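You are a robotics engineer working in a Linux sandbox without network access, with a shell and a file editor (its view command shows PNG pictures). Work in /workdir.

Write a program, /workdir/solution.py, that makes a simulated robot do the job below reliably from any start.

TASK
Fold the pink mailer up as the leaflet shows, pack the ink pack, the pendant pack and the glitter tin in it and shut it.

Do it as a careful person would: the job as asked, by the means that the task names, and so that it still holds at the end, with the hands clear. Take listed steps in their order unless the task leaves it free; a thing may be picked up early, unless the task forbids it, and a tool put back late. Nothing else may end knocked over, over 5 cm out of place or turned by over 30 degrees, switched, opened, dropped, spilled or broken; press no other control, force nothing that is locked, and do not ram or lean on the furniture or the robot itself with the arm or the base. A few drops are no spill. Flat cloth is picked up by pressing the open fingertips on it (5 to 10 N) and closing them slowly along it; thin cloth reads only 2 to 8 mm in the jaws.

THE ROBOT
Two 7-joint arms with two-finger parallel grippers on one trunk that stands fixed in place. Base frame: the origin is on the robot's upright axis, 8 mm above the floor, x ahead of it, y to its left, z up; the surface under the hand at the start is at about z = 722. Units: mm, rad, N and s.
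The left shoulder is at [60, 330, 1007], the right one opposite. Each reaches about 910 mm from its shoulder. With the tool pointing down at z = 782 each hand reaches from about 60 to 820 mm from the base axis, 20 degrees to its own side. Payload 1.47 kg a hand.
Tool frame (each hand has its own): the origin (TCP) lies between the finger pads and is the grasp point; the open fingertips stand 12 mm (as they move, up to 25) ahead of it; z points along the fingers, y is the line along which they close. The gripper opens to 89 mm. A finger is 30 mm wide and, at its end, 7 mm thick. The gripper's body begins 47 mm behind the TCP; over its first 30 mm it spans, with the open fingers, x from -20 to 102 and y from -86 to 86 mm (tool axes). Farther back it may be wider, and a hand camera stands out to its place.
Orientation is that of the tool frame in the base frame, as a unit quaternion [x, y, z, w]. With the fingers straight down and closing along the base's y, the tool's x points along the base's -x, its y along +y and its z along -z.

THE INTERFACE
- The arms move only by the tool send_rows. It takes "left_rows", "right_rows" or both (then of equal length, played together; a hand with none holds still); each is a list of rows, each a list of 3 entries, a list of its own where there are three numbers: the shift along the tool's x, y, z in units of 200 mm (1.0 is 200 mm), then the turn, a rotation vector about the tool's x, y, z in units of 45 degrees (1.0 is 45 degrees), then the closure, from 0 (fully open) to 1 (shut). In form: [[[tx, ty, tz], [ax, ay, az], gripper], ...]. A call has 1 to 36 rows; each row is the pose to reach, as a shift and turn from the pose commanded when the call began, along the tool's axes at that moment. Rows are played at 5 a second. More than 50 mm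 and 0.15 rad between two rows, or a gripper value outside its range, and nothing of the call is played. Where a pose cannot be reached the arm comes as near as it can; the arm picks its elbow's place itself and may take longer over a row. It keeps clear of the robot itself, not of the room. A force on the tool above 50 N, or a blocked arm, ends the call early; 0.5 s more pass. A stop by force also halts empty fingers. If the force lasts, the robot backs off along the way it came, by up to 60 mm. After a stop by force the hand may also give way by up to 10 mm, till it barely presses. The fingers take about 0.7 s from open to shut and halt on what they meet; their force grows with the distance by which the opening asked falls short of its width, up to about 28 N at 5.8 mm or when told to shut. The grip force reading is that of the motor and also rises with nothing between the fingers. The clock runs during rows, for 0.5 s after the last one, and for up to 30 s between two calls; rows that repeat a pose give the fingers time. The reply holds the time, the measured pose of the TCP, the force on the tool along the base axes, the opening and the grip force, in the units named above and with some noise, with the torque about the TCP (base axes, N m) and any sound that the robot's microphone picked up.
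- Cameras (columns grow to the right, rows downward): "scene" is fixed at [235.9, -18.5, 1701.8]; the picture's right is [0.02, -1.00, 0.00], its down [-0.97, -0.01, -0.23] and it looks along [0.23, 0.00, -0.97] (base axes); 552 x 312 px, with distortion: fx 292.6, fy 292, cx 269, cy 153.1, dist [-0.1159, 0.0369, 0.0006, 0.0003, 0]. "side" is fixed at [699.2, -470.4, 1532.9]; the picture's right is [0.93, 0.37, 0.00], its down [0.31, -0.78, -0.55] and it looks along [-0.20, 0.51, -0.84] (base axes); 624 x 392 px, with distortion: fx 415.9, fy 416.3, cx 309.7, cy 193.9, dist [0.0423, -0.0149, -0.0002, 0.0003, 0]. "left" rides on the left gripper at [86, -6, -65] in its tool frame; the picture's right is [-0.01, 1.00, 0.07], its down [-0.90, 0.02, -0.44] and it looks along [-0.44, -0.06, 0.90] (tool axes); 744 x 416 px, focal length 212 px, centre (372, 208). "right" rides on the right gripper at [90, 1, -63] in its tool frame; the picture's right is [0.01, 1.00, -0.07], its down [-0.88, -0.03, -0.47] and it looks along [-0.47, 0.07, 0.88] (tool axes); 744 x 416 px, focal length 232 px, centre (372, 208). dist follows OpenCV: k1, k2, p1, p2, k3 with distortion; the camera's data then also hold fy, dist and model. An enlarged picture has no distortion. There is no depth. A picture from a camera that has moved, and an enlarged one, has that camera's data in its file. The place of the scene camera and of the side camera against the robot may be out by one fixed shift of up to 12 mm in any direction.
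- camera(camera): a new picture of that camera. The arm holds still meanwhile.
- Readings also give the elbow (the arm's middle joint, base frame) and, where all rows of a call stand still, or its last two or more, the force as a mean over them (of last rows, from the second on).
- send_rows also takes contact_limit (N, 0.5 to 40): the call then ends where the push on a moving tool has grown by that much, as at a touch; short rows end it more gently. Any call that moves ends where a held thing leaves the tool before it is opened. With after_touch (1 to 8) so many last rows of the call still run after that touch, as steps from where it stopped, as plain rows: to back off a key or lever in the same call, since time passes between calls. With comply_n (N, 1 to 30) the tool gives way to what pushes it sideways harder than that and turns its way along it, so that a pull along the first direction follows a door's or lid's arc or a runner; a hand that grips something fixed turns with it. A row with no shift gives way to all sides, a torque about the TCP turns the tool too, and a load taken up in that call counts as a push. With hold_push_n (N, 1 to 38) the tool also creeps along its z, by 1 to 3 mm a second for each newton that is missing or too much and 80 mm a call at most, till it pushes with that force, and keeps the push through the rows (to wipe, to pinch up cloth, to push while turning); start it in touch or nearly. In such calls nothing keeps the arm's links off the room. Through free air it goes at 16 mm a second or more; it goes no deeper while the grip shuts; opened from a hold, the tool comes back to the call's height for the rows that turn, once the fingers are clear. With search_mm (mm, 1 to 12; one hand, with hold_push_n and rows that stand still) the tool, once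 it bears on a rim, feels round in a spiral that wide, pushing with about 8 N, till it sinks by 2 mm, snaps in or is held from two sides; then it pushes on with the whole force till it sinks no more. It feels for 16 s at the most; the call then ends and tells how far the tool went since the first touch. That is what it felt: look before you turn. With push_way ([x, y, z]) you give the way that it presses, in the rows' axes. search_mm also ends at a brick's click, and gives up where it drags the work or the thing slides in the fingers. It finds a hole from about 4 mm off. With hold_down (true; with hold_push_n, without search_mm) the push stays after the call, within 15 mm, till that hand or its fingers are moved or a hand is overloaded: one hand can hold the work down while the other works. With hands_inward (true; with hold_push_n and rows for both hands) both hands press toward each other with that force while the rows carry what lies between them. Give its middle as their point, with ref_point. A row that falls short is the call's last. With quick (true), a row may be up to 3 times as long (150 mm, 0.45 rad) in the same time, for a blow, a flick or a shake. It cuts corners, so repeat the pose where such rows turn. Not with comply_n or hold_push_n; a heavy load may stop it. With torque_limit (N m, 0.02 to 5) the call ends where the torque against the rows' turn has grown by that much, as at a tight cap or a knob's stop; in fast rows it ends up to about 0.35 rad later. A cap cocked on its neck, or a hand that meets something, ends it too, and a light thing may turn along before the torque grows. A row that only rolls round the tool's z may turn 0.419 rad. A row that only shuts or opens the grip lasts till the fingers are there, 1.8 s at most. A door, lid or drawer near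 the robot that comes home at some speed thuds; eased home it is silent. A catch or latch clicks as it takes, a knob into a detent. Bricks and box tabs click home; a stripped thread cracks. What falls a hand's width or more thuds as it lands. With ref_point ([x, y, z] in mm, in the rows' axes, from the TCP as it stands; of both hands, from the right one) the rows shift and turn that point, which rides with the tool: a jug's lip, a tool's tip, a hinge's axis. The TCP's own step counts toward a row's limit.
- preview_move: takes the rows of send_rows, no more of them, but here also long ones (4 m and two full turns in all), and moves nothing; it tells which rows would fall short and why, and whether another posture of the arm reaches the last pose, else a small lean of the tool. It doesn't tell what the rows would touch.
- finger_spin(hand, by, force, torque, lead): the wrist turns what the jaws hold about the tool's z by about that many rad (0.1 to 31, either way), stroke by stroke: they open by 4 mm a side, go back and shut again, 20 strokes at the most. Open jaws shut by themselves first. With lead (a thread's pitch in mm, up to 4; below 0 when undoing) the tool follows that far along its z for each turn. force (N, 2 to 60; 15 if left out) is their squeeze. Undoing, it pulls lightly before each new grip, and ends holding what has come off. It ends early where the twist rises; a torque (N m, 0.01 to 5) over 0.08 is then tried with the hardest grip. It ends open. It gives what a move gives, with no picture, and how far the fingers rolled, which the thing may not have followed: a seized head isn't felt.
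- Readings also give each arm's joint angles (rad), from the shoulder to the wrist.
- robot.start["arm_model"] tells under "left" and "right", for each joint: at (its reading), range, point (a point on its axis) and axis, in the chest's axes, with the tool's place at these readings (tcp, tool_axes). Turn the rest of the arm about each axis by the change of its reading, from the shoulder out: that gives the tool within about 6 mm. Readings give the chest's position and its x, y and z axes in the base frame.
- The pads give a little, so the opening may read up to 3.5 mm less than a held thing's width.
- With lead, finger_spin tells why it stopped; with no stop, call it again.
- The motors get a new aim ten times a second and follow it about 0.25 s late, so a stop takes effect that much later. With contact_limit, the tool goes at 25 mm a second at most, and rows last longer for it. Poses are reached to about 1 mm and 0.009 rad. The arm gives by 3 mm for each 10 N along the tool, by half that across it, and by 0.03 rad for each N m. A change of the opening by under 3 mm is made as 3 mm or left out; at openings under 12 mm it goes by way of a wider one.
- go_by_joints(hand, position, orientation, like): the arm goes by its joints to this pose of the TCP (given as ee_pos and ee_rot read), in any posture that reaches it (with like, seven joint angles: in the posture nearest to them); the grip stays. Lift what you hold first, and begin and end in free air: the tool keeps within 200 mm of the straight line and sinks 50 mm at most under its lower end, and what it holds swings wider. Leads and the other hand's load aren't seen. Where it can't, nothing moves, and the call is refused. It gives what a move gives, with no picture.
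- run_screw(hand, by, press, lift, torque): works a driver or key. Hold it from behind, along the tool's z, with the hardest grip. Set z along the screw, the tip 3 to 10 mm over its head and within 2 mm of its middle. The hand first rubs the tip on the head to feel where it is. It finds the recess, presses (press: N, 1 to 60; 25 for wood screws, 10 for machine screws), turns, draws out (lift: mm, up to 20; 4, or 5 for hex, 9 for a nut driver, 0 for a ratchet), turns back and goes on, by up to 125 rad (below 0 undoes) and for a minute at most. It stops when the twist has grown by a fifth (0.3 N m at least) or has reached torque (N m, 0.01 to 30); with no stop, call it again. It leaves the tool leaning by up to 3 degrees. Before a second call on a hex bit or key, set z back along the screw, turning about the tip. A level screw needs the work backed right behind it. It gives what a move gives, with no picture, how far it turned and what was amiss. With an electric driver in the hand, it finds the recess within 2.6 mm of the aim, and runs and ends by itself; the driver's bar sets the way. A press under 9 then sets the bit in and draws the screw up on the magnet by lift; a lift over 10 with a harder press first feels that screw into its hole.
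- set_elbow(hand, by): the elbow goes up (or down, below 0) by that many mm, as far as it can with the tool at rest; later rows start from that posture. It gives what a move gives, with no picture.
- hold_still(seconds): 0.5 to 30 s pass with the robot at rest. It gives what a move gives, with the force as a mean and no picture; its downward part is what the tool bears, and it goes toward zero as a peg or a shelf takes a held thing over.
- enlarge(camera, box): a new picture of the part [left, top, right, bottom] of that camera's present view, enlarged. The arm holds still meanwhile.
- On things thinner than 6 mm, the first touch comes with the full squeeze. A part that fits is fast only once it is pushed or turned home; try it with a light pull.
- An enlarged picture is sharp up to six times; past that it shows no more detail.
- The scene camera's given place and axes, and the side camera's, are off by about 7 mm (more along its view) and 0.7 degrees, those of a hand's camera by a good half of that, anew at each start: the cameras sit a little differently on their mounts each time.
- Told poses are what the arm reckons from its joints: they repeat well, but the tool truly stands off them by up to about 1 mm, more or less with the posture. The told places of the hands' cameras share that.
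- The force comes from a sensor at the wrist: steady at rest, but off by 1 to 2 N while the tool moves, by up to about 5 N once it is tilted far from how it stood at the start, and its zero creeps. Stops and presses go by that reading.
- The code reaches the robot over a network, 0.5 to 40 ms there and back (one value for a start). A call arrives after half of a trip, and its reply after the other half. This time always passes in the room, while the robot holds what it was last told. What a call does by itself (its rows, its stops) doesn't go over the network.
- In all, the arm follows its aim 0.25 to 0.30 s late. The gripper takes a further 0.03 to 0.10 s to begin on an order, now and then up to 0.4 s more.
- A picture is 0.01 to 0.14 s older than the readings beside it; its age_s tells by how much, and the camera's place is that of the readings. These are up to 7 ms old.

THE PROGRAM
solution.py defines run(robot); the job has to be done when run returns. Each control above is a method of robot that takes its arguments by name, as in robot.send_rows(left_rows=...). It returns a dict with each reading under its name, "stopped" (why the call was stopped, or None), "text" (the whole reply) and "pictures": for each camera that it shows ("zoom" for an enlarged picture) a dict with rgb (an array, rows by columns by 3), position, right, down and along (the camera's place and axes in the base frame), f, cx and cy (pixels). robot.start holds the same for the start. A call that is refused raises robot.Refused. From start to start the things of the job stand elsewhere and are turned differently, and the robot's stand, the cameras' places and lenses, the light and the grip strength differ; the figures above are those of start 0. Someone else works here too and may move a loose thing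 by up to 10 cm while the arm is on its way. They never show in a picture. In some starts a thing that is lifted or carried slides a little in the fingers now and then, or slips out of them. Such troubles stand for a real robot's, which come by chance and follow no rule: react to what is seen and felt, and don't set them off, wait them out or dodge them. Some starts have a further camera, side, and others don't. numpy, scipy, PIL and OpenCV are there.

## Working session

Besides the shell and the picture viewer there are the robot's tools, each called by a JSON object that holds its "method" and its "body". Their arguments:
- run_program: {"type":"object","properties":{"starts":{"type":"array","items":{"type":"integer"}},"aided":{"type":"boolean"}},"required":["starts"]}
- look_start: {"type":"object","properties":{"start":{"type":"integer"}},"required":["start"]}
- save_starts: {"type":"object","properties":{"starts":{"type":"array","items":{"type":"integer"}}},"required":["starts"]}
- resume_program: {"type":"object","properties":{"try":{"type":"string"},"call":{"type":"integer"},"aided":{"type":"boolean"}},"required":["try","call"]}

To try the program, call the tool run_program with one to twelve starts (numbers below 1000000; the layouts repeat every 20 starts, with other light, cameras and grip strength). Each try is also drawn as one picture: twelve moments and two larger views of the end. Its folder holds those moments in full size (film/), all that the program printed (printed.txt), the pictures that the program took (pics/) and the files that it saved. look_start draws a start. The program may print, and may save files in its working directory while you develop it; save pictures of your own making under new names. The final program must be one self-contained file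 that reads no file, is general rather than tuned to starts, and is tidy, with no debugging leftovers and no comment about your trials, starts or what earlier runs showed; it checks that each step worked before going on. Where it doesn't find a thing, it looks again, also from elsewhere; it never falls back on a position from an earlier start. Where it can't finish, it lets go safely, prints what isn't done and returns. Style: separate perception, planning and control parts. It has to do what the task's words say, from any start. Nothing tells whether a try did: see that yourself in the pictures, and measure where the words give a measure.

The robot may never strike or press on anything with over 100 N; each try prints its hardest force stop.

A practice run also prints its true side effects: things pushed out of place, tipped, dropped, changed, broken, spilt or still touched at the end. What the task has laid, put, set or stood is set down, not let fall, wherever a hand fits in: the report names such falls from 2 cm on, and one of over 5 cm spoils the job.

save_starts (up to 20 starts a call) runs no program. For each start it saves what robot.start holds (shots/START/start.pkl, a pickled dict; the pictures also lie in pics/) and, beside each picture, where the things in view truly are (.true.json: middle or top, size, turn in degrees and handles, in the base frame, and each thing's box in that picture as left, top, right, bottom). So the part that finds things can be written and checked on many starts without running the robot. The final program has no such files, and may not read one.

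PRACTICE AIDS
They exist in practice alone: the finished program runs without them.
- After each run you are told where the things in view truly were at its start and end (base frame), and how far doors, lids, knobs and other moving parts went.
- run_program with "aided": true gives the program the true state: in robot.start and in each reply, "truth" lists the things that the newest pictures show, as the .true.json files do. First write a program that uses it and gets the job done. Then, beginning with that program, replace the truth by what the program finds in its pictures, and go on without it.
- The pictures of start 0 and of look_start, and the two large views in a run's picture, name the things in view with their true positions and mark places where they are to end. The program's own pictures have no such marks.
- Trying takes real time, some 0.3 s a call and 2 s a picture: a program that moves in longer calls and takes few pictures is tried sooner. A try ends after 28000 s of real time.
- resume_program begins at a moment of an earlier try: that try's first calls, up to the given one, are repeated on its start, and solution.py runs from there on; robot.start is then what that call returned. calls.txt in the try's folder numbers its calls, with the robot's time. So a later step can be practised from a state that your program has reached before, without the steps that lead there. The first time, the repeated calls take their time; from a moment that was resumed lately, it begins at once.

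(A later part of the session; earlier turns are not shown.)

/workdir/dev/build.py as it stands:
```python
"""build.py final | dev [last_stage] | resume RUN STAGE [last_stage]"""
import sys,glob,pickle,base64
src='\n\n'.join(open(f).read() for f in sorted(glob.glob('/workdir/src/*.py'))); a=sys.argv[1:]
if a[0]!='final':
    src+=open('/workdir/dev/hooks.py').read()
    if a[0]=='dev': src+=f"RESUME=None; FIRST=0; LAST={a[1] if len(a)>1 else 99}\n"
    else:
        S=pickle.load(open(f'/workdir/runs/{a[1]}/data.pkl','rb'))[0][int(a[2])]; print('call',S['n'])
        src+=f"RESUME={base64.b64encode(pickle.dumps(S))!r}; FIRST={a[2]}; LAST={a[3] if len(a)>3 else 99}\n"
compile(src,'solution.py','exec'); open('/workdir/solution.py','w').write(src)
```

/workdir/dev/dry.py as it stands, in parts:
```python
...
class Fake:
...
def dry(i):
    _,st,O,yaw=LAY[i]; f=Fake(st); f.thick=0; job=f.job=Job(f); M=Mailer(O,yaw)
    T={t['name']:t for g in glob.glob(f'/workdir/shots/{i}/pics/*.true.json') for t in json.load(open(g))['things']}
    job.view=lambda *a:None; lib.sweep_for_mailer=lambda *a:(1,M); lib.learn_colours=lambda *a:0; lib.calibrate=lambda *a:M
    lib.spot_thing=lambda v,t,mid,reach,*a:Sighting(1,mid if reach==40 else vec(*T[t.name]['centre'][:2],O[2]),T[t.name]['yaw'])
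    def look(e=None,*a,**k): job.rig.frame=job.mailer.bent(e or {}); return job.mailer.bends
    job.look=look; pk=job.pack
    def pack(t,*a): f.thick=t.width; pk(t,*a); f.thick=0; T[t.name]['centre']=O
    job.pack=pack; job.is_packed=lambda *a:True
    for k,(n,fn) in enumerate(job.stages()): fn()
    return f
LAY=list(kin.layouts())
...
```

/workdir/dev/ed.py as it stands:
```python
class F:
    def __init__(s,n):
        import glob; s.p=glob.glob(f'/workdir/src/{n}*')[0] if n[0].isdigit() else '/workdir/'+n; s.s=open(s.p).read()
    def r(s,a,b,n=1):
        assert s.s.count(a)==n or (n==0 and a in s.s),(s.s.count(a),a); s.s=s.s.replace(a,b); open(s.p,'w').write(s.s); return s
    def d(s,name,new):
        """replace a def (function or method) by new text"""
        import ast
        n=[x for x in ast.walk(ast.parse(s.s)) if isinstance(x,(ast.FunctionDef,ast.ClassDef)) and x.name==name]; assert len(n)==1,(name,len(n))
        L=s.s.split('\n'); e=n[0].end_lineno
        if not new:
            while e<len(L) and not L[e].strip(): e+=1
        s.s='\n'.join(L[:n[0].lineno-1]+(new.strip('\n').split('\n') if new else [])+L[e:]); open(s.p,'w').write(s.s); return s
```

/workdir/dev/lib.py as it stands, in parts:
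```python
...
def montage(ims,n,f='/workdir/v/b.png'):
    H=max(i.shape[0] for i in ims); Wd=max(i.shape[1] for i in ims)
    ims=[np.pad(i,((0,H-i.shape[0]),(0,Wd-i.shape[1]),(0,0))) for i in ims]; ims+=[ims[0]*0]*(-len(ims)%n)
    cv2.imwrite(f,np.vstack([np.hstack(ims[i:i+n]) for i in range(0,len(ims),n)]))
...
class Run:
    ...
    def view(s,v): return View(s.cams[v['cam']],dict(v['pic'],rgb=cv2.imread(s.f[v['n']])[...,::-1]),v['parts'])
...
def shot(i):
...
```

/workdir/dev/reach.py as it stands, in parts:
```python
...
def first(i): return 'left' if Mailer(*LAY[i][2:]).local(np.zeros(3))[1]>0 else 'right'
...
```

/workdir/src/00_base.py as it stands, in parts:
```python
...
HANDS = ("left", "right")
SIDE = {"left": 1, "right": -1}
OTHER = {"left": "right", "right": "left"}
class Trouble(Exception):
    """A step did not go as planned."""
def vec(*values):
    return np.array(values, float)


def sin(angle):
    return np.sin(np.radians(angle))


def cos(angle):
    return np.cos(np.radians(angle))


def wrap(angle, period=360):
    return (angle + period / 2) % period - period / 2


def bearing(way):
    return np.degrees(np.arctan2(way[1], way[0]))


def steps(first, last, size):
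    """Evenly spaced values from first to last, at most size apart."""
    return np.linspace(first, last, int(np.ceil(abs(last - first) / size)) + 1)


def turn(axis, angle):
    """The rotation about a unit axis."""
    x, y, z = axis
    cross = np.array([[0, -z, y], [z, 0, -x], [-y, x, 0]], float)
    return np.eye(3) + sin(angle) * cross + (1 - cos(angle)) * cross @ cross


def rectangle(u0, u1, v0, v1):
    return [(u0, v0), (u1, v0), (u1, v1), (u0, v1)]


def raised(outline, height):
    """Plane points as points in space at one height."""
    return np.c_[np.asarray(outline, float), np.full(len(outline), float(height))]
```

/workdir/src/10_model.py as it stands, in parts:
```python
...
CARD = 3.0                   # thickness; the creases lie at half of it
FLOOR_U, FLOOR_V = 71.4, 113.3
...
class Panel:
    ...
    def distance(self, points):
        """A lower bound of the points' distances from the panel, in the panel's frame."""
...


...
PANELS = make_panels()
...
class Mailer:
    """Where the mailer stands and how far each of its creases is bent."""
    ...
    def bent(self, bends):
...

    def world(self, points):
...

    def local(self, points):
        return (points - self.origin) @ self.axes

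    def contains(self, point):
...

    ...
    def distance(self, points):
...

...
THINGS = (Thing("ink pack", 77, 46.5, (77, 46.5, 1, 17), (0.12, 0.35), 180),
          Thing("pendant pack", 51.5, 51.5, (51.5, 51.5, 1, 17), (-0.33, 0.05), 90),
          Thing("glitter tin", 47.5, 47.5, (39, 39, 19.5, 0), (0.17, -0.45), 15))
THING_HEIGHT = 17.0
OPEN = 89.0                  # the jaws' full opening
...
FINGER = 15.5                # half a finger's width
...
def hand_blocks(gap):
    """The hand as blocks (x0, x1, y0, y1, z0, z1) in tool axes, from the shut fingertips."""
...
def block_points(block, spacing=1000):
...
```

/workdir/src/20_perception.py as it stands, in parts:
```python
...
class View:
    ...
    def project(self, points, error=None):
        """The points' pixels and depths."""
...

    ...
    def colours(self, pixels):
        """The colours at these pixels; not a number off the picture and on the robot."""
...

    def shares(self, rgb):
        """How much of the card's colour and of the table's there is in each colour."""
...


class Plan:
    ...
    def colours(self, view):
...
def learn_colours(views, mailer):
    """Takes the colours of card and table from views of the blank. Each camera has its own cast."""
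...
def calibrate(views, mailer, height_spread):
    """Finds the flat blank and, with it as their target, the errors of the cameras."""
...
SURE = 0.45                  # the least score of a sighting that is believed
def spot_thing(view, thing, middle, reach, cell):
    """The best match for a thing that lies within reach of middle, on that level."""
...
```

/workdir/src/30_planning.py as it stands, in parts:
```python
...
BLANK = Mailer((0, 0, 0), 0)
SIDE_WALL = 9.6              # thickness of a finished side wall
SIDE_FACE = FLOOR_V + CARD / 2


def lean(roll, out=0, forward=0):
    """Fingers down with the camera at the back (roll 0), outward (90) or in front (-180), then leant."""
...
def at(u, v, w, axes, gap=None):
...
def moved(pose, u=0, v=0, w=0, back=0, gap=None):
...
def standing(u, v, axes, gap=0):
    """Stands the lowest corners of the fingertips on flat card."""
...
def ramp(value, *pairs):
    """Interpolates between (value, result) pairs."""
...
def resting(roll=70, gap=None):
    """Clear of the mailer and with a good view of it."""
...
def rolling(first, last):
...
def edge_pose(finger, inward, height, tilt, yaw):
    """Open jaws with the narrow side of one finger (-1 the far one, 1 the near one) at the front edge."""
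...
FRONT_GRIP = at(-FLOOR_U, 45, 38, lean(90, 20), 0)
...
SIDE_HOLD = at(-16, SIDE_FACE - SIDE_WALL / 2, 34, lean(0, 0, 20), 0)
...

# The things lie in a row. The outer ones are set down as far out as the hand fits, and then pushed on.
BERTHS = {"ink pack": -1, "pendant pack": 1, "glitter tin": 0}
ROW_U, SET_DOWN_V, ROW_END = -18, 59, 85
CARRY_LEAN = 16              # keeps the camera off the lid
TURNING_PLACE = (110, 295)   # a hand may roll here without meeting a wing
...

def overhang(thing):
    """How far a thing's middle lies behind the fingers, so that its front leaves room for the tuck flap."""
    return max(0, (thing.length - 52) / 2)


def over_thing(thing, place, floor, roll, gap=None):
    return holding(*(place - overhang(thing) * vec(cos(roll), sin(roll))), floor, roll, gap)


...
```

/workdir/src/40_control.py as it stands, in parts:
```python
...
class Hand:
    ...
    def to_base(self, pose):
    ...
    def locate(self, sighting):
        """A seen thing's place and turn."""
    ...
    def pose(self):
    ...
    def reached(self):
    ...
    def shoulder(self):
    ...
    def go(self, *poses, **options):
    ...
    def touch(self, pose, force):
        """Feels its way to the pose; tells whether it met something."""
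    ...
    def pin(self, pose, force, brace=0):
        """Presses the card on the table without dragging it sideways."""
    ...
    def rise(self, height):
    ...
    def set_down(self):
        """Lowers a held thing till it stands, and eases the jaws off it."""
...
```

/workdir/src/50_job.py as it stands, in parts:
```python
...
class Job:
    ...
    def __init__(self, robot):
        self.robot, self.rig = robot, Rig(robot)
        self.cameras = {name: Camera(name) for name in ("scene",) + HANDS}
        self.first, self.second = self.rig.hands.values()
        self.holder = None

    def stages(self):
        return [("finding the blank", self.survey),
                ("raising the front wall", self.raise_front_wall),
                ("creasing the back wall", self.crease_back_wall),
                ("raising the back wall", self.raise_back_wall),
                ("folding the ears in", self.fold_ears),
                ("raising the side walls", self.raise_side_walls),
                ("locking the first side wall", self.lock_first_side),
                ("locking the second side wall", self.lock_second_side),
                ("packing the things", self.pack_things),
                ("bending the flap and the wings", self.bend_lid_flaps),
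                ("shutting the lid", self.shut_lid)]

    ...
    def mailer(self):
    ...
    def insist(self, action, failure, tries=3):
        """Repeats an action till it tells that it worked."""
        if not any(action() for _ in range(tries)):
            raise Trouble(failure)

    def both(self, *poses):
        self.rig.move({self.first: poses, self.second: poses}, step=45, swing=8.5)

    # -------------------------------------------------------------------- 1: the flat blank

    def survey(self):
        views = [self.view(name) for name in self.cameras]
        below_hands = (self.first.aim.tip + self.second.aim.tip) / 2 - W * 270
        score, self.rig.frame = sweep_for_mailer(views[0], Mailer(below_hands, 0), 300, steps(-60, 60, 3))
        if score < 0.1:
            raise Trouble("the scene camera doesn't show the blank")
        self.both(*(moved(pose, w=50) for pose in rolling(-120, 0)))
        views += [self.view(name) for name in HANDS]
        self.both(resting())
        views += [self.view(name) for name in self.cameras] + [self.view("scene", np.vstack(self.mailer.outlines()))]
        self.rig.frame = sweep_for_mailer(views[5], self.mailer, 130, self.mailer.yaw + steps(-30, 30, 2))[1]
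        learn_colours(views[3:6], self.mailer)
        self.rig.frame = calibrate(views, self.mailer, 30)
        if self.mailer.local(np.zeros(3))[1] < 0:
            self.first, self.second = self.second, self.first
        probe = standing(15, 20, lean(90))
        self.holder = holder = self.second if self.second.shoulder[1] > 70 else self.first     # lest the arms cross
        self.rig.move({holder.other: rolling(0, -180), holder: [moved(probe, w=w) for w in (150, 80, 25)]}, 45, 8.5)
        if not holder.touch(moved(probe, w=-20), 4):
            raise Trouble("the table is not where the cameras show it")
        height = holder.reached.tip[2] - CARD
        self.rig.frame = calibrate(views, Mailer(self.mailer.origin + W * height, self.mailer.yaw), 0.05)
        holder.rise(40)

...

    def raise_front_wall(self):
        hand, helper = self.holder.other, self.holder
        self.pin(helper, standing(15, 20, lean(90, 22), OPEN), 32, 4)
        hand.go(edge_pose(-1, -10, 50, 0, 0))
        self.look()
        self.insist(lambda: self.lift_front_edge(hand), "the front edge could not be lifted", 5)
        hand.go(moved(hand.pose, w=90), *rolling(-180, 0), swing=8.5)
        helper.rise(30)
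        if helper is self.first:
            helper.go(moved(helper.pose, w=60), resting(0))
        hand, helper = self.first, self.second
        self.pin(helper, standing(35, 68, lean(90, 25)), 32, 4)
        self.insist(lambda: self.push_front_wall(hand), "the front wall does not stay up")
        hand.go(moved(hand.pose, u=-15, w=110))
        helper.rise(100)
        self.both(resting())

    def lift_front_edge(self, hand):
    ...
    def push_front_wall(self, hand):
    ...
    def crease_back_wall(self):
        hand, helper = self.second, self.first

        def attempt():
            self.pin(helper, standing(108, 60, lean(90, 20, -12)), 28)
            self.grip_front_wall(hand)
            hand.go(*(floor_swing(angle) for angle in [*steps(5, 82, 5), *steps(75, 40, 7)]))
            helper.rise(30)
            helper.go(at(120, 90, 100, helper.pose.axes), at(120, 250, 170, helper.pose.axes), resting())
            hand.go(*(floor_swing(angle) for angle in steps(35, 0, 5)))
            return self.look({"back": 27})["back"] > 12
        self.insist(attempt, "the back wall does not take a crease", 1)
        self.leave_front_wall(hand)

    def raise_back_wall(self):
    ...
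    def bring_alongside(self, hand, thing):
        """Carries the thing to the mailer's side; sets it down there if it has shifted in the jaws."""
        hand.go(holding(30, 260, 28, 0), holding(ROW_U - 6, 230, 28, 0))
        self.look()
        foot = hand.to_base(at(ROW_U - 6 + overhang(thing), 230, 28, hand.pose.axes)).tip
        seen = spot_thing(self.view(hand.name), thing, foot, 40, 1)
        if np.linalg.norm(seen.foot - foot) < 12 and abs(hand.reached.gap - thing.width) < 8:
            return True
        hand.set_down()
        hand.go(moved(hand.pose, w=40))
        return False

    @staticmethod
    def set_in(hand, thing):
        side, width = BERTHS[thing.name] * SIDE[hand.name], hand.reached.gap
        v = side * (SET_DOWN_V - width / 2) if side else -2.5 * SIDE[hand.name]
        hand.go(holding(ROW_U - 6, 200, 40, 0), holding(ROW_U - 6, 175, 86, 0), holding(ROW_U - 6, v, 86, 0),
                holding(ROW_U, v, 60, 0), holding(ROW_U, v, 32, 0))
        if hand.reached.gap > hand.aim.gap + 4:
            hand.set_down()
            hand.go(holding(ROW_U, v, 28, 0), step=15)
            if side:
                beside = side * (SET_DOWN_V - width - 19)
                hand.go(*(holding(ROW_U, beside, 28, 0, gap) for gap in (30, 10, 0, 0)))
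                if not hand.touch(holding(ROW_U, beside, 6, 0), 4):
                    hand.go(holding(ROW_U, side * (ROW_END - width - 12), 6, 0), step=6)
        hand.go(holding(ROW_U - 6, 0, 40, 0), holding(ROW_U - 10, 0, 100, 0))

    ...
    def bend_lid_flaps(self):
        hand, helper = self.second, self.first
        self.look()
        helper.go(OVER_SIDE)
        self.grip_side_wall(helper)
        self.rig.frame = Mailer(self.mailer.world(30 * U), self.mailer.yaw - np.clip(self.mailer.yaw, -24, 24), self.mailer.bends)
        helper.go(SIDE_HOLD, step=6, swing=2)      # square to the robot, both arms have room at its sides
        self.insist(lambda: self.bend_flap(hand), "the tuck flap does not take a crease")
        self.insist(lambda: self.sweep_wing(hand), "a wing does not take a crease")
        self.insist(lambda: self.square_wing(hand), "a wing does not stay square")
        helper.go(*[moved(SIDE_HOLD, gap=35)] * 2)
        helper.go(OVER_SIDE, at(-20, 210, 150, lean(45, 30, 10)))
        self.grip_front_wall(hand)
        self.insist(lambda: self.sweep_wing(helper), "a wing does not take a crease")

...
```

```bash
cd /workdir && python3 - <<'E'
exec(open('dev/ed.py').read())
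p=F('30')
p.r('''# The things lie in a row. The outer ones are set down as far out as the hand fits, and then pushed on.
BERTHS = {"ink pack": -1, "pendant pack": 1, "glitter tin": 0}
ROW_U, SET_DOWN_V, ROW_END = -18, 59, 85
''','''# Where the fingers set a thing down, on which side, and how far its middle lies behind them.
# The lid keeps the hand from the back, so the pendant pack is pushed there to make room for the tin.
Berth = namedtuple("Berth", "u side overhang pushed_back")
BERTHS = {"ink pack": Berth(-18, -1, 13, False), "pendant pack": Berth(-18, 1, 12, True),
          "glitter tin": Berth(-28, 1, 0, False)}
BERTH_V = 59                 # how far out a thing's side can lie with the hand between the walls
''')
p.d('holding','''
def holding(u, v, floor, roll=0, gap=None, forward=CARRY_LEAN):
    """Jaws round a thing whose foot is at that height."""
    return at(u, v, floor + 1 + FINGER * sin(forward), turn(W, roll) @ lean(0, 0, forward), gap)
''')
p.d('overhang','''
def on_floor(u, v, gap):
    """Fingers just above the mailer's floor, leant so as to clear both the front wall and the lid."""
    return holding(u, v, CARD + 2, 0, gap, ramp(u, (-50, 0), (-10, 19)))
''')
p.r("place - overhang(thing) *","place - BERTHS[thing.name].overhang *")
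j=F('50')
j.r('''        hand.go(holding(30, 260, 28, 0), holding(ROW_U - 6, 230, 28, 0))
        self.look()
        foot = hand.to_base(at(ROW_U - 6 + overhang(thing), 230, 28, hand.pose.axes)).tip''','''        hand.go(holding(30, 260, 28), holding(-26, 230, 28))
        self.look()
        foot = hand.to_base(at(BERTHS[thing.name].overhang - 26, 230, 28, hand.pose.axes)).tip''')
j.d('set_in','''
    def set_in(hand, thing):
        berth = BERTHS[thing.name]
        v = berth.side * SIDE[hand.name] * (BERTH_V - thing.width / 2)
        hand.go(holding(-26, 200, 40), holding(-26, 175, 86), holding(-26, v, 86),
                holding(berth.u, v, 60), holding(berth.u, v, 32))
        if hand.reached.gap > hand.aim.gap + 4:
            hand.set_down()
            if berth.pushed_back:
                hand.go(on_floor(-50, v, None), *[on_floor(-50, v, 24)] * 3, on_floor(-10, v, 24), step=6)
            hand.go(holding(berth.u, v, 6), holding(berth.u, v, 28), step=15)
        hand.go(holding(-26, v, 40), holding(-28, v, 100))
''')
j.r('''        probe = standing(15, 20, lean(90))
        self.holder = holder = self.second if self.second.shoulder[1] > 70 else self.first     # lest the arms cross
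''','''        probe, holder = standing(15, 20, lean(90)), self.first
''')
j.r("        self.holder = None\n","")
j.d('raise_front_wall','''
    def raise_front_wall(self):
        hand, helper = self.second, self.first
        self.pin(helper, standing(15, 20, lean(90, 22), OPEN), 32, 4)
        hand.go(edge_pose(-1, -10, 50, 0, 0))
        self.look()
        self.insist(lambda: self.lift_front_edge(hand), "the front edge could not be lifted", 5)
        hand.go(moved(hand.pose, v=70, w=50), *rolling(-180, 0), swing=8.5)
        helper.rise(30)
        helper.go(moved(helper.pose, w=60), resting(0))
        hand, helper = helper, hand
        self.pin(helper, standing(35, 68, lean(90, 25)), 32, 4)
        self.insist(lambda: self.push_front_wall(hand), "the front wall does not stay up")
        hand.go(moved(hand.pose, u=-10, v=70, w=25), moved(hand.pose, u=-10, v=170, w=80))
        helper.rise(100)
        self.both(resting())
''')
j.r('''        self.insist(attempt, "the back wall does not take a crease", 1)
''','''        self.insist(attempt, "the back wall does not take a crease", 1)
        self.slide_mailer(hand, FRONT_GRIP, np.clip(WORKING_DISTANCE - self.mailer.origin[0], -70, 0))
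''')
j.r('''        self.rig.frame = Mailer(self.mailer.world(30 * U), self.mailer.yaw - np.clip(self.mailer.yaw, -24, 24), self.mailer.bends)
        helper.go(SIDE_HOLD, step=6, swing=2)      # square to the robot, both arms have room at its sides
''','''        self.slide_mailer(helper, SIDE_HOLD, 30, -np.clip(self.mailer.yaw, -24, 24))      # makes room for both arms
''')
j.r('''    # -------------------------------------------------------------------- 1: the flat blank
''','''    def slide_mailer(self, hand, grip, forward, twist=0):
        self.rig.frame = Mailer(self.mailer.world(forward * U), self.mailer.yaw + twist, self.mailer.bends)
        hand.go(grip, step=6, swing=2)

    # -------------------------------------------------------------------- 1: the flat blank
''')
p.r("SIDE_FACE = FLOOR_V + CARD / 2\n","SIDE_FACE = FLOOR_V + CARD / 2\nWORKING_DISTANCE = 430       # from the robot to the mailer's floor; farther off, the wings are out of reach\n")
d=F('dev/dry.py')
d.r('''    _,st,O,yaw=LAY[i]; f=Fake''','''    custom=None
    if isinstance(i,str) and ',' in i: custom=vec(*map(float,i.split(','))); i=3
    i=int(i); _,st,O,yaw=LAY[i]; M0=Mailer(O,yaw)
    if custom is not None: O,yaw=vec(*custom[:2],O[2]),custom[2]
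    f=Fake''')
d.r('''    job.view=lambda''','''    for t in THINGS: T[t.name]['centre']=M.world(M0.local(vec(*T[t.name]['centre'])))
    job.view=lambda''')
d.s+='''elif sys.argv[1]=='a':
    from multiprocessing import Pool
    unit=lambda v:v/np.linalg.norm(v,axis=-1,keepdims=True); dot=lambda a,b:(a*b).sum(-1,keepdims=True)
    def arm(h,tips,R,sw):
        S=vec(60,330*SIDE[h],1007); z=R[:,:,2]; J=tips-272*z; Wc=J-76*unit((J-S)-dot(J-S,z)*z)
        for _ in range(8):
            d=np.linalg.norm(Wc-S,axis=1,keepdims=True); n=(Wc-S)/d; dd=d.clip(60,648.9); a=(298**2-351.5**2+dd**2)/(2*dd); up=unit(W-n*n[:,2:]); o=np.cross(up,n)*SIDE[h]
            e=up*cos(sw)+o*sin(sw); E=S+n*a+e*np.sqrt((298**2-a**2).clip(0)); g=unit(Wc-E); k=unit(e-dot(e,g)*g); f=g*cos(12.7)-k*sin(12.7); x=unit(f-dot(f,z)*z); Wc=.5*Wc+.5*(J-76*x)
        q7=np.degrees(np.arctan2(dot(-x,R[:,:,1]),dot(-x,R[:,:,0])))[:,0]
        return dict(up=(S+0*E,E),fore=(Wc-343*f,Wc),l6=(Wc,J),l7=(J-z*40,tips-z*175),grip=(tips-z*175,tips-z*85),cam=(tips+R@(60,0,-115),tips+R@(100,0,-105))),d[:,0],abs(q7)
    def one(i):
        f=dry(i); out={}; t=np.linspace(0,1,12)[None,:,None]; hs=np.array([r[1] for r in f.rows])
        def note(k,vals,bad,lo=True):
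            for j in np.flatnonzero(bad):
                key=(f.rows[j][0],k,f"{i}{'F' if hs[j]==f.job.first.name else 'S'}"); out[key]=(min if lo else max)(out.get(key,vals[j]),vals[j])
        for sw,lim in((0,95),(-30,65)):
            A={h:arm(h,np.array([r[2][h].tip for r in f.rows]),np.array([r[2][h].axes for r in f.rows]),sw) for h in HANDS}
            pts=[np.concatenate([a[:,None]+t*(b-a)[:,None] for a,b in A[h][0].values()],1).astype(np.float32) for h in HANDS]
            dm=np.array([np.linalg.norm(a[:,None]-b,axis=-1).min() for a,b in zip(*pts)]); note('A' if sw==0 else 'a',dm,dm<lim)
            if sw==0:
                for h in HANDS: note('far',A[h][1],(hs==h)&(A[h][1]>635),False); note('near',A[h][1],(hs==h)&(A[h][1]<175)); note('q',A[h][2],(hs==h)&(A[h][2]<5))
        return out
    L=[x for a in sys.argv[2:] for x in (map(str,range(20)) if a=='all' else [a])]; res={}
    for o in Pool(4).map(one,L):
        for (w,k,t),v in o.items(): res.setdefault(w,{}).setdefault(k,[]).append((v*(-1 if k=='far' else 1),t))
    for w,o in sorted(res.items(),key=lambda e:int(e[0].split(':')[1])): print(w,*[k+' '+' '.join(f'{abs(v):.0f}@{t}' for v,t in sorted(vs)[:3])+(f' +{len(vs)-3}' if len(vs)>3 else '')+';' for k,vs in o.items()])
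'''
open(d.p,'w').write(d.s)
E
cd dev; nproc; time python3 dry.py a all 489,40,2; python3 dry.py c 3 | grep -v "^attempt\|fold_"
```

```text
2
survey:90 q 1@7S 1@8S 1@4S +11;
raise_front_wall:113 q 0@13S 0@8S 1@17S +6; near 171@12S;
raise_front_wall:116 q 0@13S 0@12S 1@7S +11; near 169@12S;
raise_front_wall:122 near 94@16F 107@11F 112@1F +10;
raise_front_wall:124 near 112@16F 122@0F 122@11F +7;
lift_front_edge:128 near 174@12S;
lift_front_edge:129 near 174@12S;
lift_front_edge:136 q 0@17S 0@12S 1@15S +3;
lift_front_edge:137 q 2@18S;
lift_front_edge:138 near 168@12S; q 2@18S;
attempt:151 q 5@18F;
attempt:152 q 1@18F;
leave_front_wall:161 q 2@18F;
leave_front_wall:162 q 5@18F;
fold_back_ear:215 q 1@18F;
fold_front_ear:222 near 162@16S 173@6S 173@11S +1;
fold_front_ear:223 near 162@16S 173@6S 173@11S +1;
raise_side_walls:233 q 2@18F;
attempt:242 near 163@18F;
attempt:243 q 1@18F;
attempt:244 near 161@18F;
attempt:245 q 1@18F;
attempt:246 near 171@0F;
attempt:247 near 154@18F 172@0F;
start_roll:281 near 172@0F;
finish_roll:285 q 0@15F 1@18F 4@0F;
finish_roll:290 q 1@12S 1@15S 3@17S;
finish_roll:291 q 1@12S 2@15S 3@17S;
finish_roll:292 q 2@17S 5@10S;
finish_roll:293 q 1@12S 2@15S 3@17S;
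pick_up:351 far 748@12S 701@489,40,2S 696@18S +3; q 1@12S; near 166@18F;
pick_up:358 far 748@12S 700@489,40,2S 696@18S +3;
pick_up:361 far 745@12S 698@489,40,2S 694@18S +3;
pick_up:362 far 746@12S 699@489,40,2S 695@18S +3;
pick_up:363 far 718@12S 667@18S 661@489,40,2S +1; q 1@12S; near 166@18F;
bring_alongside:368 near 152@16S 158@0F 166@16F +2;
set_in:382 near 163@16S 174@6S;
238 calls 504.4000000000002 s left
start_roll:282 l cam:LLW
lock_first_side:262 r knuck:L knuck:RLW
finish_roll:285 l cam:LLW
pinch_side_wall:301 l knuck:LFE
finish_roll:292 l body:LFE
lock_first_side:265 r knuck:L knuck:RLW
pinch_side_wall:301 r knuck:RFE
finish_roll:292 r body:RFE
set_in:385 r knuck:RIW knuck:RWT
set_in:385 l knuck:LIW knuck:LWT
set_in:387 l knuck:LIW knuck:LWT
grip_side_wall:309 l knuck:LOW
slide_mailer:70 l knuck:FW knuck:LFE knuck:LIW knuck:LOW knuck:LWT
bend_flap:412 r body:RLW knuck:RLW
bend_flap:413 r knuck:RLW
sweep_wing:421 r knuck:RLW
pinch_wing:436 r body:RLW knuck:RLW
pinch_wing:437 r body:RLW knuck:L knuck:RLW
square_wing:429 r body:RLW knuck:L knuck:RLW
bend_lid_flaps:403 l cam:TF
sweep_wing:421 l knuck:LLW
pinch_wing:436 l knuck:LLW
pinch_wing:437 l knuck:LLW
shut_lid:451 l knuck:L knuck:LLW
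shut_lid:457 l knuck:L knuck:LLW knuck:LWT
shut_lid:457 r body:L body:TF cam:L cam:RLW cam:TF knuck:TF
shut_lid:458 l knuck:LOW knuck:LWT
shut_lid:460 r body:L body:TF brk:TF cam:L cam:RLW cam:TF knuck:L knuck:TF
shut_lid:461 r block:L block:TF body:L body:TF brk:TF cam:L cam:RLW cam:TF knuck:L knuck:TF
shut_lid:462 r body:L body:TF brk:TF cam:L cam:RLW cam:TF knuck:L knuck:TF
real	0m18.281s
user	0m35.090s
sys	0m0.473s
```

```bash
cd /workdir/dev && cat shots.py && python3 - <<'E'
from lib import *
for i in range(20):
    st,vs,T,M=shot(i); L=T.get('mailer leaflet')
    print(i,M.origin[:2].round(),round(M.yaw),*[M.local(vec(*T[t.name]['centre']))[:2].round().astype(int) for t in THINGS],(M.local(vec(*L['centre'])).round().astype(int),L['size'],L['yaw'],L['tilt']) if L else None,[ (k[:8],*M.local(vec(*t['centre']))[:2].round().astype(int).tolist()) for k,t in T.items() if 'mailer' not in k and k not in [x.name for x in THINGS] and 'centre' in t and abs(M.local(vec(*t['centre']))[1])<480])
E
```

```text
exec(open('/workdir/dev/lib.py').read())
for i in range(int(sys.argv[1]),int(sys.argv[2])):
    st,vs,T,M=shot(i); tip=(vec(*st['left_ee_pos'])+st['right_ee_pos'])/2-W*295
    sc,m=sweep_for_mailer(vs[0],Mailer(tip,0),300,steps(-60,60,3)); learn_colours(vs,m); out=[]
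    m2=calibrate(vs,Mailer((*m.origin[:2],M.origin[2]),m.yaw),.05)
    for th,v in zip(THINGS,(vs[2],vs[1],vs[1])):
        c=vec(*T[th.name]['centre'][:2],M.origin[2]); s=spot_thing(v,th,c,110,2); out.append('%.2f/%.0f'%(s.score,np.linalg.norm(s.foot-c)))
    print(i,'%.2f'%sc,int(np.linalg.norm((m.origin-M.origin)[:2])),int(m.yaw-M.yaw),'%.0f'%np.linalg.norm(m2.origin-M.origin),np.linalg.pinv(vs[0].camera.unmix)[1],*out)
0 [375.  10.] -11 [ 300 -217] [279 193] [215 276] None []
1 [401.  -6.] -6 [ 210 -247] [309 231] [146 261] None []
2 [429. -29.] 4 [ 139 -242] [302 237] [178 243] None []
3 [425.  29.] 5 [ 243 -305] [309 211] [130 206] None []
4 [388.  39.] -9 [ 333 -185] [343 191] [236 225] None []
5 [405. -71.] -1 [ 152 -260] [223 310] [ 95 267] None []
6 [397.  66.] 0 [ 341 -244] [160 211] [291 206] None []
7 [ 442. -100.] -2 [ 246 -225] [166 221] [274 271] None []
8 [439. -40.] 15 [ 158 -267] [248 253] [143 220] None []
9 [450.  20.] -9 [ 128 -240] [214 271] [140 290] None []
10 [432.  64.] -14 [ 143 -319] [138 213] [211 224] None []
11 [370.  21.] -3 [ 360 -192] [333 151] [202 190] None []
12 [407. 116.] -19 [ 304 -257] [335 129] [138 213] None []
13 [475. -31.] 11 [ 157 -212] [257 206] [148 204] None []
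14 [390.  30.] -5 [ 239 -228] [354 182] [115 256] None []
15 [459. -84.] 21 [ 211 -235] [368 194] [143 257] None []
16 [356.  -7.] -1 [ 314 -223] [344 219] [369 127] None []
17 [ 429. -114.] 12 [ 123 -287] [330 203] [112 273] None []
18 [420.  79.] -34 [ 193 -235] [211 258] [122 239] None []
19 [446. -35.] 2 [  41 -354] [310 136] [190 194] None []
```

```bash
cd /workdir && python3 - <<'E'
exec(open('dev/ed.py').read())
F('20').r('''        return shares[..., 0], shares[..., 1]
''','''        return shares[..., 0], shares[..., 1]

    def clutter(self, points):
        """The share of the points behind which something else than the table shows."""
        return np.mean(self.shares(self.colours(self.project(points[None])[0]))[1] < 0.5)
''')
p=F('30')
p.d('over_thing','''
def over_thing(thing, place, floor, roll, forward, gap=None):
    return holding(*(place - BERTHS[thing.name].overhang * vec(cos(roll), sin(roll))), floor, roll, gap, forward)


def overreach(pose, shoulder):
    """By how much the pose would stretch the arm too far."""
    x, y, z = (pose.tip - shoulder) @ pose.axes
    return max(0, np.hypot(np.hypot(x, y) - WRIST[0], z - WRIST[1]) - ARM)
''')
p.d('choose_roll','''
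def choose_grasp(thing, place, yaw, shoulder, mailer, neighbours, clutter):
    """The roll within the wrist's range and the lean at which a thing is best picked up."""
    gap = thing.width + 24
    hand = np.vstack([block_points(block, 12) for block in hand_blocks(gap)])
    camera = block_points((60, 135, -45, 45, -130, -70), 12)
    rolls = bearing(shoulder[:2] - place) % 360 - vec(345, 45)

    def cost(grasp):
        roll, forward = grasp
        pose = over_thing(thing, place, 0, np.clip(roll, *rolls), forward)
        points = hand @ pose.axes.T + pose.tip
        way = vec(*(TURNING_PLACE - place), 0)
        room = min(mailer.distance(points + W * 35 * (share > 0) + way * share).min() for share in (0, 0.3, 0.6))
        low = points[points[:, 2] < THING_HEIGHT + 3, :2]
        for middle, radius in neighbours:
            room = min(room, np.linalg.norm(low - middle, axis=1).min() - radius + 8)
        return (40 * max(0, 15 - room) + 30 * abs(roll - np.clip(roll, *rolls)) + 40 * overreach(pose, shoulder)
                + 500 * clutter(camera @ pose.axes.T + pose.tip) + 150 * (forward != CARRY_LEAN) + 0.2 * abs(roll))

    roll, forward = min(((roll, forward) for roll in np.arange(yaw % thing.period - 360, 360, thing.period)
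                         for forward in (CARRY_LEAN, 0, -12) if rolls[0] - 60 < roll < rolls[1] + 60), key=cost)
    return float(np.clip(roll, *rolls)), forward
''')
F('10').r('''FINGER = 15.5                # half a finger's width
''','''FINGER = 15.5                # half a finger's width
WRIST = (76, 272)            # from the shut fingertips to the wrist: across and along the tool
ARM = 625                    # from the shoulder to the wrist, nearly stretched
''')
j=F('50')
j.d('pack_things','''
    def pack_things(self):
        for thing in THINGS:
            for attempt in range(8):
                self.look()
                table = self.view("scene", self.mailer.world(raised(rectangle(-150, 560, -480, 450), 0)))
                sightings = self.find_things(table, thing, attempt in (4, 6))
                if thing in sightings and self.mailer.contains(sightings[thing].foot):
                    break
                if thing in sightings and attempt < 7:
                    self.pack(thing, sightings.pop(thing), sightings, table)
            else:
                raise Trouble(f"the {thing.name} could not be " + ("packed" if thing in sightings else "found"))
''')
j.d('find_things','''
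    def find_things(self, table, wanted, from_near):
        """Where the things lie, as this view of the table shows it or, failing that, the hands' cameras."""
        middle = self.mailer.world((150, 0, 0))
        sightings = {thing: spot_thing(table, thing, middle, 480, 3) for thing in THINGS}
        if from_near or sightings[wanted].score < SURE:
            views = []
            for u in (60, 220, 60):
                self.both(holding(u, TURNING_PLACE[1], 150, 0, OPEN))
                views += [self.view(name) for name in HANDS]
            self.both(resting(0))
            sightings[wanted] = max((spot_thing(view, wanted, middle, 480, 3) for view in views[:4]),
                                    key=lambda seen: seen.score)
        return {thing: seen for thing, seen in sightings.items() if seen.score >= SURE}
''')
j.d('pack','''
    def pack(self, thing, seen, others, table):
        hand = self.rig.hands["left" if self.mailer.local(seen.foot)[1] > 0 else "right"]
        neighbours = [(hand.locate(other)[0], np.hypot(kind.length, kind.width) / 2) for kind, other in others.items()]
        roll, forward = choose_grasp(thing, *hand.locate(seen), hand.shoulder, BLANK.bent(self.mailer.bends), neighbours,
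                                     lambda points: table.clutter(self.mailer.world(points @ hand.mirror)))
        if self.pick_up(hand, thing, seen, roll, forward) and self.bring_alongside(hand, thing, forward):
            self.set_in(hand, thing)
        hand.go(resting(0, OPEN))
''')
j.d('pick_up','''
    def pick_up(self, hand, thing, seen, roll, forward):
        hand.go(*(holding(*TURNING_PLACE, 90, angle, OPEN) for angle in steps(0, roll, 60)),
                over_thing(thing, hand.locate(seen)[0], 55, roll, forward))
        for height in (22, 0):
            before, seen = seen, spot_thing(self.view(hand.name), thing, seen.foot, 60, 1)
            if seen.score < SURE or np.linalg.norm(seen.foot - before.foot) > 8 + height:
                break
            place, yaw = hand.locate(seen)
            roll += wrap(yaw - roll, thing.period) * (thing.period > 45)
            if hand.touch(over_thing(thing, place, height, roll, forward, thing.width + 24), 5):
                break
        else:
            hand.go(*(moved(hand.pose, gap=gap) for gap in (thing.width + 8, *[thing.width - 12] * 3)))
        hand.go(holding(*hand.pose.tip[:2], 28, roll, forward=forward), step=15)
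        hand.go(*(holding(*TURNING_PLACE, 28, angle, forward=forward) for angle in steps(roll, 0, 60)))
        return hand.reached.gap > hand.aim.gap + 4
''')
j.d('bring_alongside','''
    def bring_alongside(self, hand, thing, forward):
        """Carries the thing to the mailer's side; sets it down if it doesn't lie right in the jaws for packing."""
        if forward == CARRY_LEAN:
            hand.go(holding(30, 260, 28), holding(-20, 230, 28))
            self.look()
            foot = hand.to_base(at(BERTHS[thing.name].overhang - 20, 230, 28, hand.pose.axes)).tip
            seen = spot_thing(self.view(hand.name), thing, foot, 40, 1)
            if np.linalg.norm(seen.foot - foot) < 12 and abs(hand.reached.gap - thing.width) < 8:
                return True
        hand.set_down()
        hand.go(moved(hand.pose, w=40))
        return False
''')
F('dev/dry.py').r("job.view=lambda *a:None;","job.view=lambda *a:SV;").r("    custom=None\n","    custom=None; SV=type('V',(),dict(clutter=lambda s,p:0))()\n").r("    for t in THINGS: T[t.name]","    if custom is None: vs=shot(i)[1]; REAL(vs,M); SV=vs[0]\n    for t in THINGS: T[t.name]").r("def dry(i):","REAL=lib.learn_colours\ndef dry(i):")
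E
cd dev; cat > grasps.py <<'E'
from lib import *
ims=[]
for i in range(20):
    st,vs,T,M=shot(i); learn_colours(vs,M); out=[]; v=vs[0]; k=3; im=cv2.resize(np.uint8(v.rgb[...,::-1]),None,fx=k,fy=k,interpolation=cv2.INTER_CUBIC); calibrate(vs,M,.05)
    B=BLANK.bent({n:90 for n in PANELS if n not in('floor','lid','flap') and 'wing' not in n})
    for t in THINGS:
        loc=lambda t:M.local(vec(*T[t.name]['centre'])); s=np.sign(loc(t)[1]); mi=np.diag((1,s,1.)); place=(mi@loc(t))[:2]; sh=mi@M.local(vec(60,330*s,1007)); cl=lambda p:v.clutter(M.world(p@mi)); t0=time.time()
        r,f=choose_grasp(t,place,(T[t.name]['yaw']-M.yaw)*s,sh,B,[((mi@loc(o))[:2],np.hypot(o.length,o.width)/2) for o in THINGS if o!=t],cl)
        p=over_thing(t,place,0,r,f); out.append('%4.0f/%3d c%.2f o%2.0f'%(r,f,cl(block_points((60,135,-45,45,-130,-70),12)@p.axes.T+p.tip),overreach(p,sh)))
        for b in hand_blocks(70)[4:5]+hand_blocks(70)[6:8]+hand_blocks(70)[-2:]: cv2.polylines(im,[cv2.convexHull(np.int32(v.project(M.world((block_points(b)@p.axes.T+p.tip)@mi))[0]*k+1))],True,(0,255,0),1)
    print(i,*out,sep=' | ')
    c=np.int32(v.project(M.world((300,0,0)))[0]*k)
    if i in map(int,sys.argv[1:]): ims.append(im[max(0,c[1]-150):c[1]+130,c[0]-330:c[0]+330])
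print(time.time()-t0); montage(ims,2)
E
python3 grasps.py 11 12 16 15 19 6
```

```text
0 |  -15/ 16 c0.10 o 0 |   61/ 16 c0.16 o 0 |   77/ 16 c0.00 o 0
1 |   75/ 16 c0.00 o 0 | -162/-12 c0.04 o 0 |  -62/ 16 c0.02 o 0
2 |  -94/ 16 c0.28 o 0 |  -32/ 16 c0.00 o 0 |   88/ 16 c0.00 o 0
3 |  101/ 16 c0.10 o 0 |  -35/ 16 c0.20 o 0 |  -53/ 16 c0.10 o 0
4 |  -30/ 16 c0.26 o 0 |   -2/ 16 c0.97 o 0 | -136/ 16 c0.12 o 0
5 |   52/ 16 c0.00 o 0 |  -51/ 16 c0.17 o 0 |  -56/ 16 c0.07 o 0
6 |   76/ 16 c0.00 o 0 |  -95/ 16 c0.39 o 0 |  -88/ 16 c0.07 o 0
7 |   24/ 16 c0.00 o 0 |   96/ 16 c0.17 o 0 | -108/ 16 c0.21 o 0
8 |  -25/ 16 c0.00 o 0 |  -54/ 16 c0.09 o 0 | -186/ 16 c0.10 o 0
9 |  -52/ 16 c0.14 o 0 |  -30/ 16 c0.24 o 0 |  -23/ 16 c0.15 o 0
10 | -122/-12 c0.34 o 0 |  -61/ 16 c0.27 o 0 |   -2/ 16 c0.06 o 0
11 |   92/-12 c0.00 o 0 |   79/ 16 c0.25 o 0 |  -17/ 16 c0.14 o 0
12 |   -6/ 16 c0.00 o 0 |   20/ 16 c0.60 o 0 |  -60/ 16 c0.08 o 0
13 |   -5/  0 c0.00 o 0 |  -43/ 16 c0.18 o 0 | -183/ 16 c0.10 o 0
14 |   46/ 16 c0.00 o 0 | -158/-12 c0.16 o 0 |  -52/ 16 c0.00 o 0
15 |   53/ 16 c0.01 o 0 | -166/-12 c0.07 o 0 |  -33/ 16 c0.01 o 0
16 |  -21/ 16 c0.03 o 0 | -158/-12 c0.07 o 0 |  -99/ 16 c0.36 o 0
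17 |   -9/ 16 c0.49 o 0 |  -85/ 16 c0.26 o 0 |  -56/ 16 c0.00 o 0
18 |  -55/ 16 c0.03 o 0 |  -32/ 16 c0.19 o 0 |  -72/ 16 c0.19 o 0
19 |    1/ 16 c0.78 o 0 |  -24/ 16 c0.48 o 0 | -158/ 16 c0.15 o 0
0.6343770027160645
```

View /workdir/v/b.png

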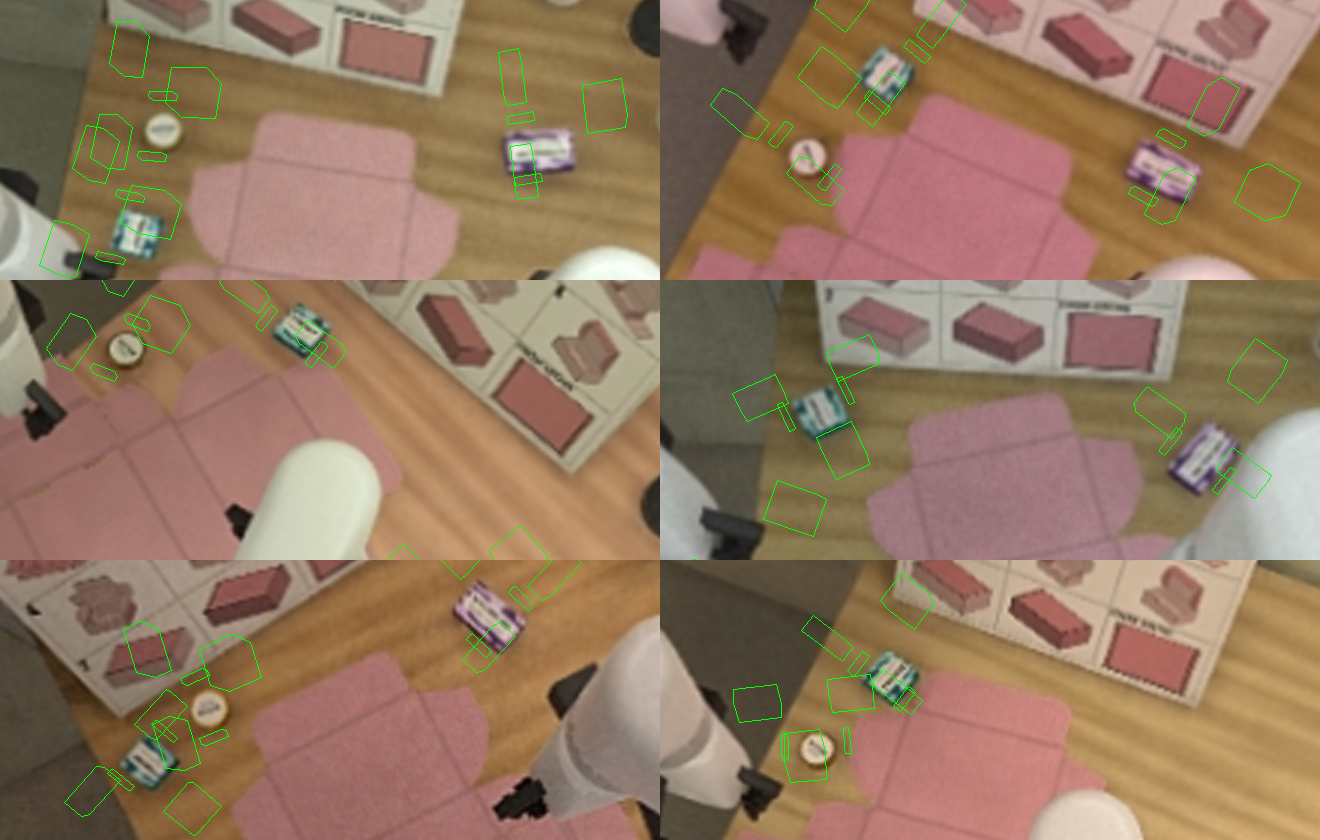

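```bash
cd /workdir && python3 - <<'E'
exec(open('dev/ed.py').read())
F('30').r("500 * clutter(camera @ pose.axes.T + pose.tip) + 150 *","400 * clutter(camera @ pose.axes.T + pose.tip) + 350 *")
F('50').r("hand.go(moved(hand.pose, u=-10, v=70, w=25), moved(hand.pose, u=-10, v=170, w=80))","hand.go(moved(hand.pose, u=-5, v=15, w=50), at(-50, 170, 140, lean(0, 10, 5)))")
c=F('40')
c.r("        hands, elbow_shifts = list(paths), [250, -90, -90]\n","        hands, elbow_shifts = list(paths), [(True, 250), (False, 250), (True, -90)]\n")
c.r('''            with suppress(self.robot.Refused):
                self.readings = self.robot.set_elbow(hand=short[1], by=elbow_shifts.pop(0))
''','''            own, shift = elbow_shifts.pop(0)
            with suppress(self.robot.Refused):
                self.readings = self.robot.set_elbow(hand=short[1] if own else OTHER[short[1]], by=shift)
''')
E
cd dev; python3 dry.py a all 489,40,2 | grep "near 1[0-5]\|near [0-9][0-9]@\|far\| [aA] "; cd ..; python3 dev/build.py dev
```

```text
attempt:247 near 154@18F 172@0F;
bring_alongside:371 near 158@16S 162@0F 171@16F +1;
```

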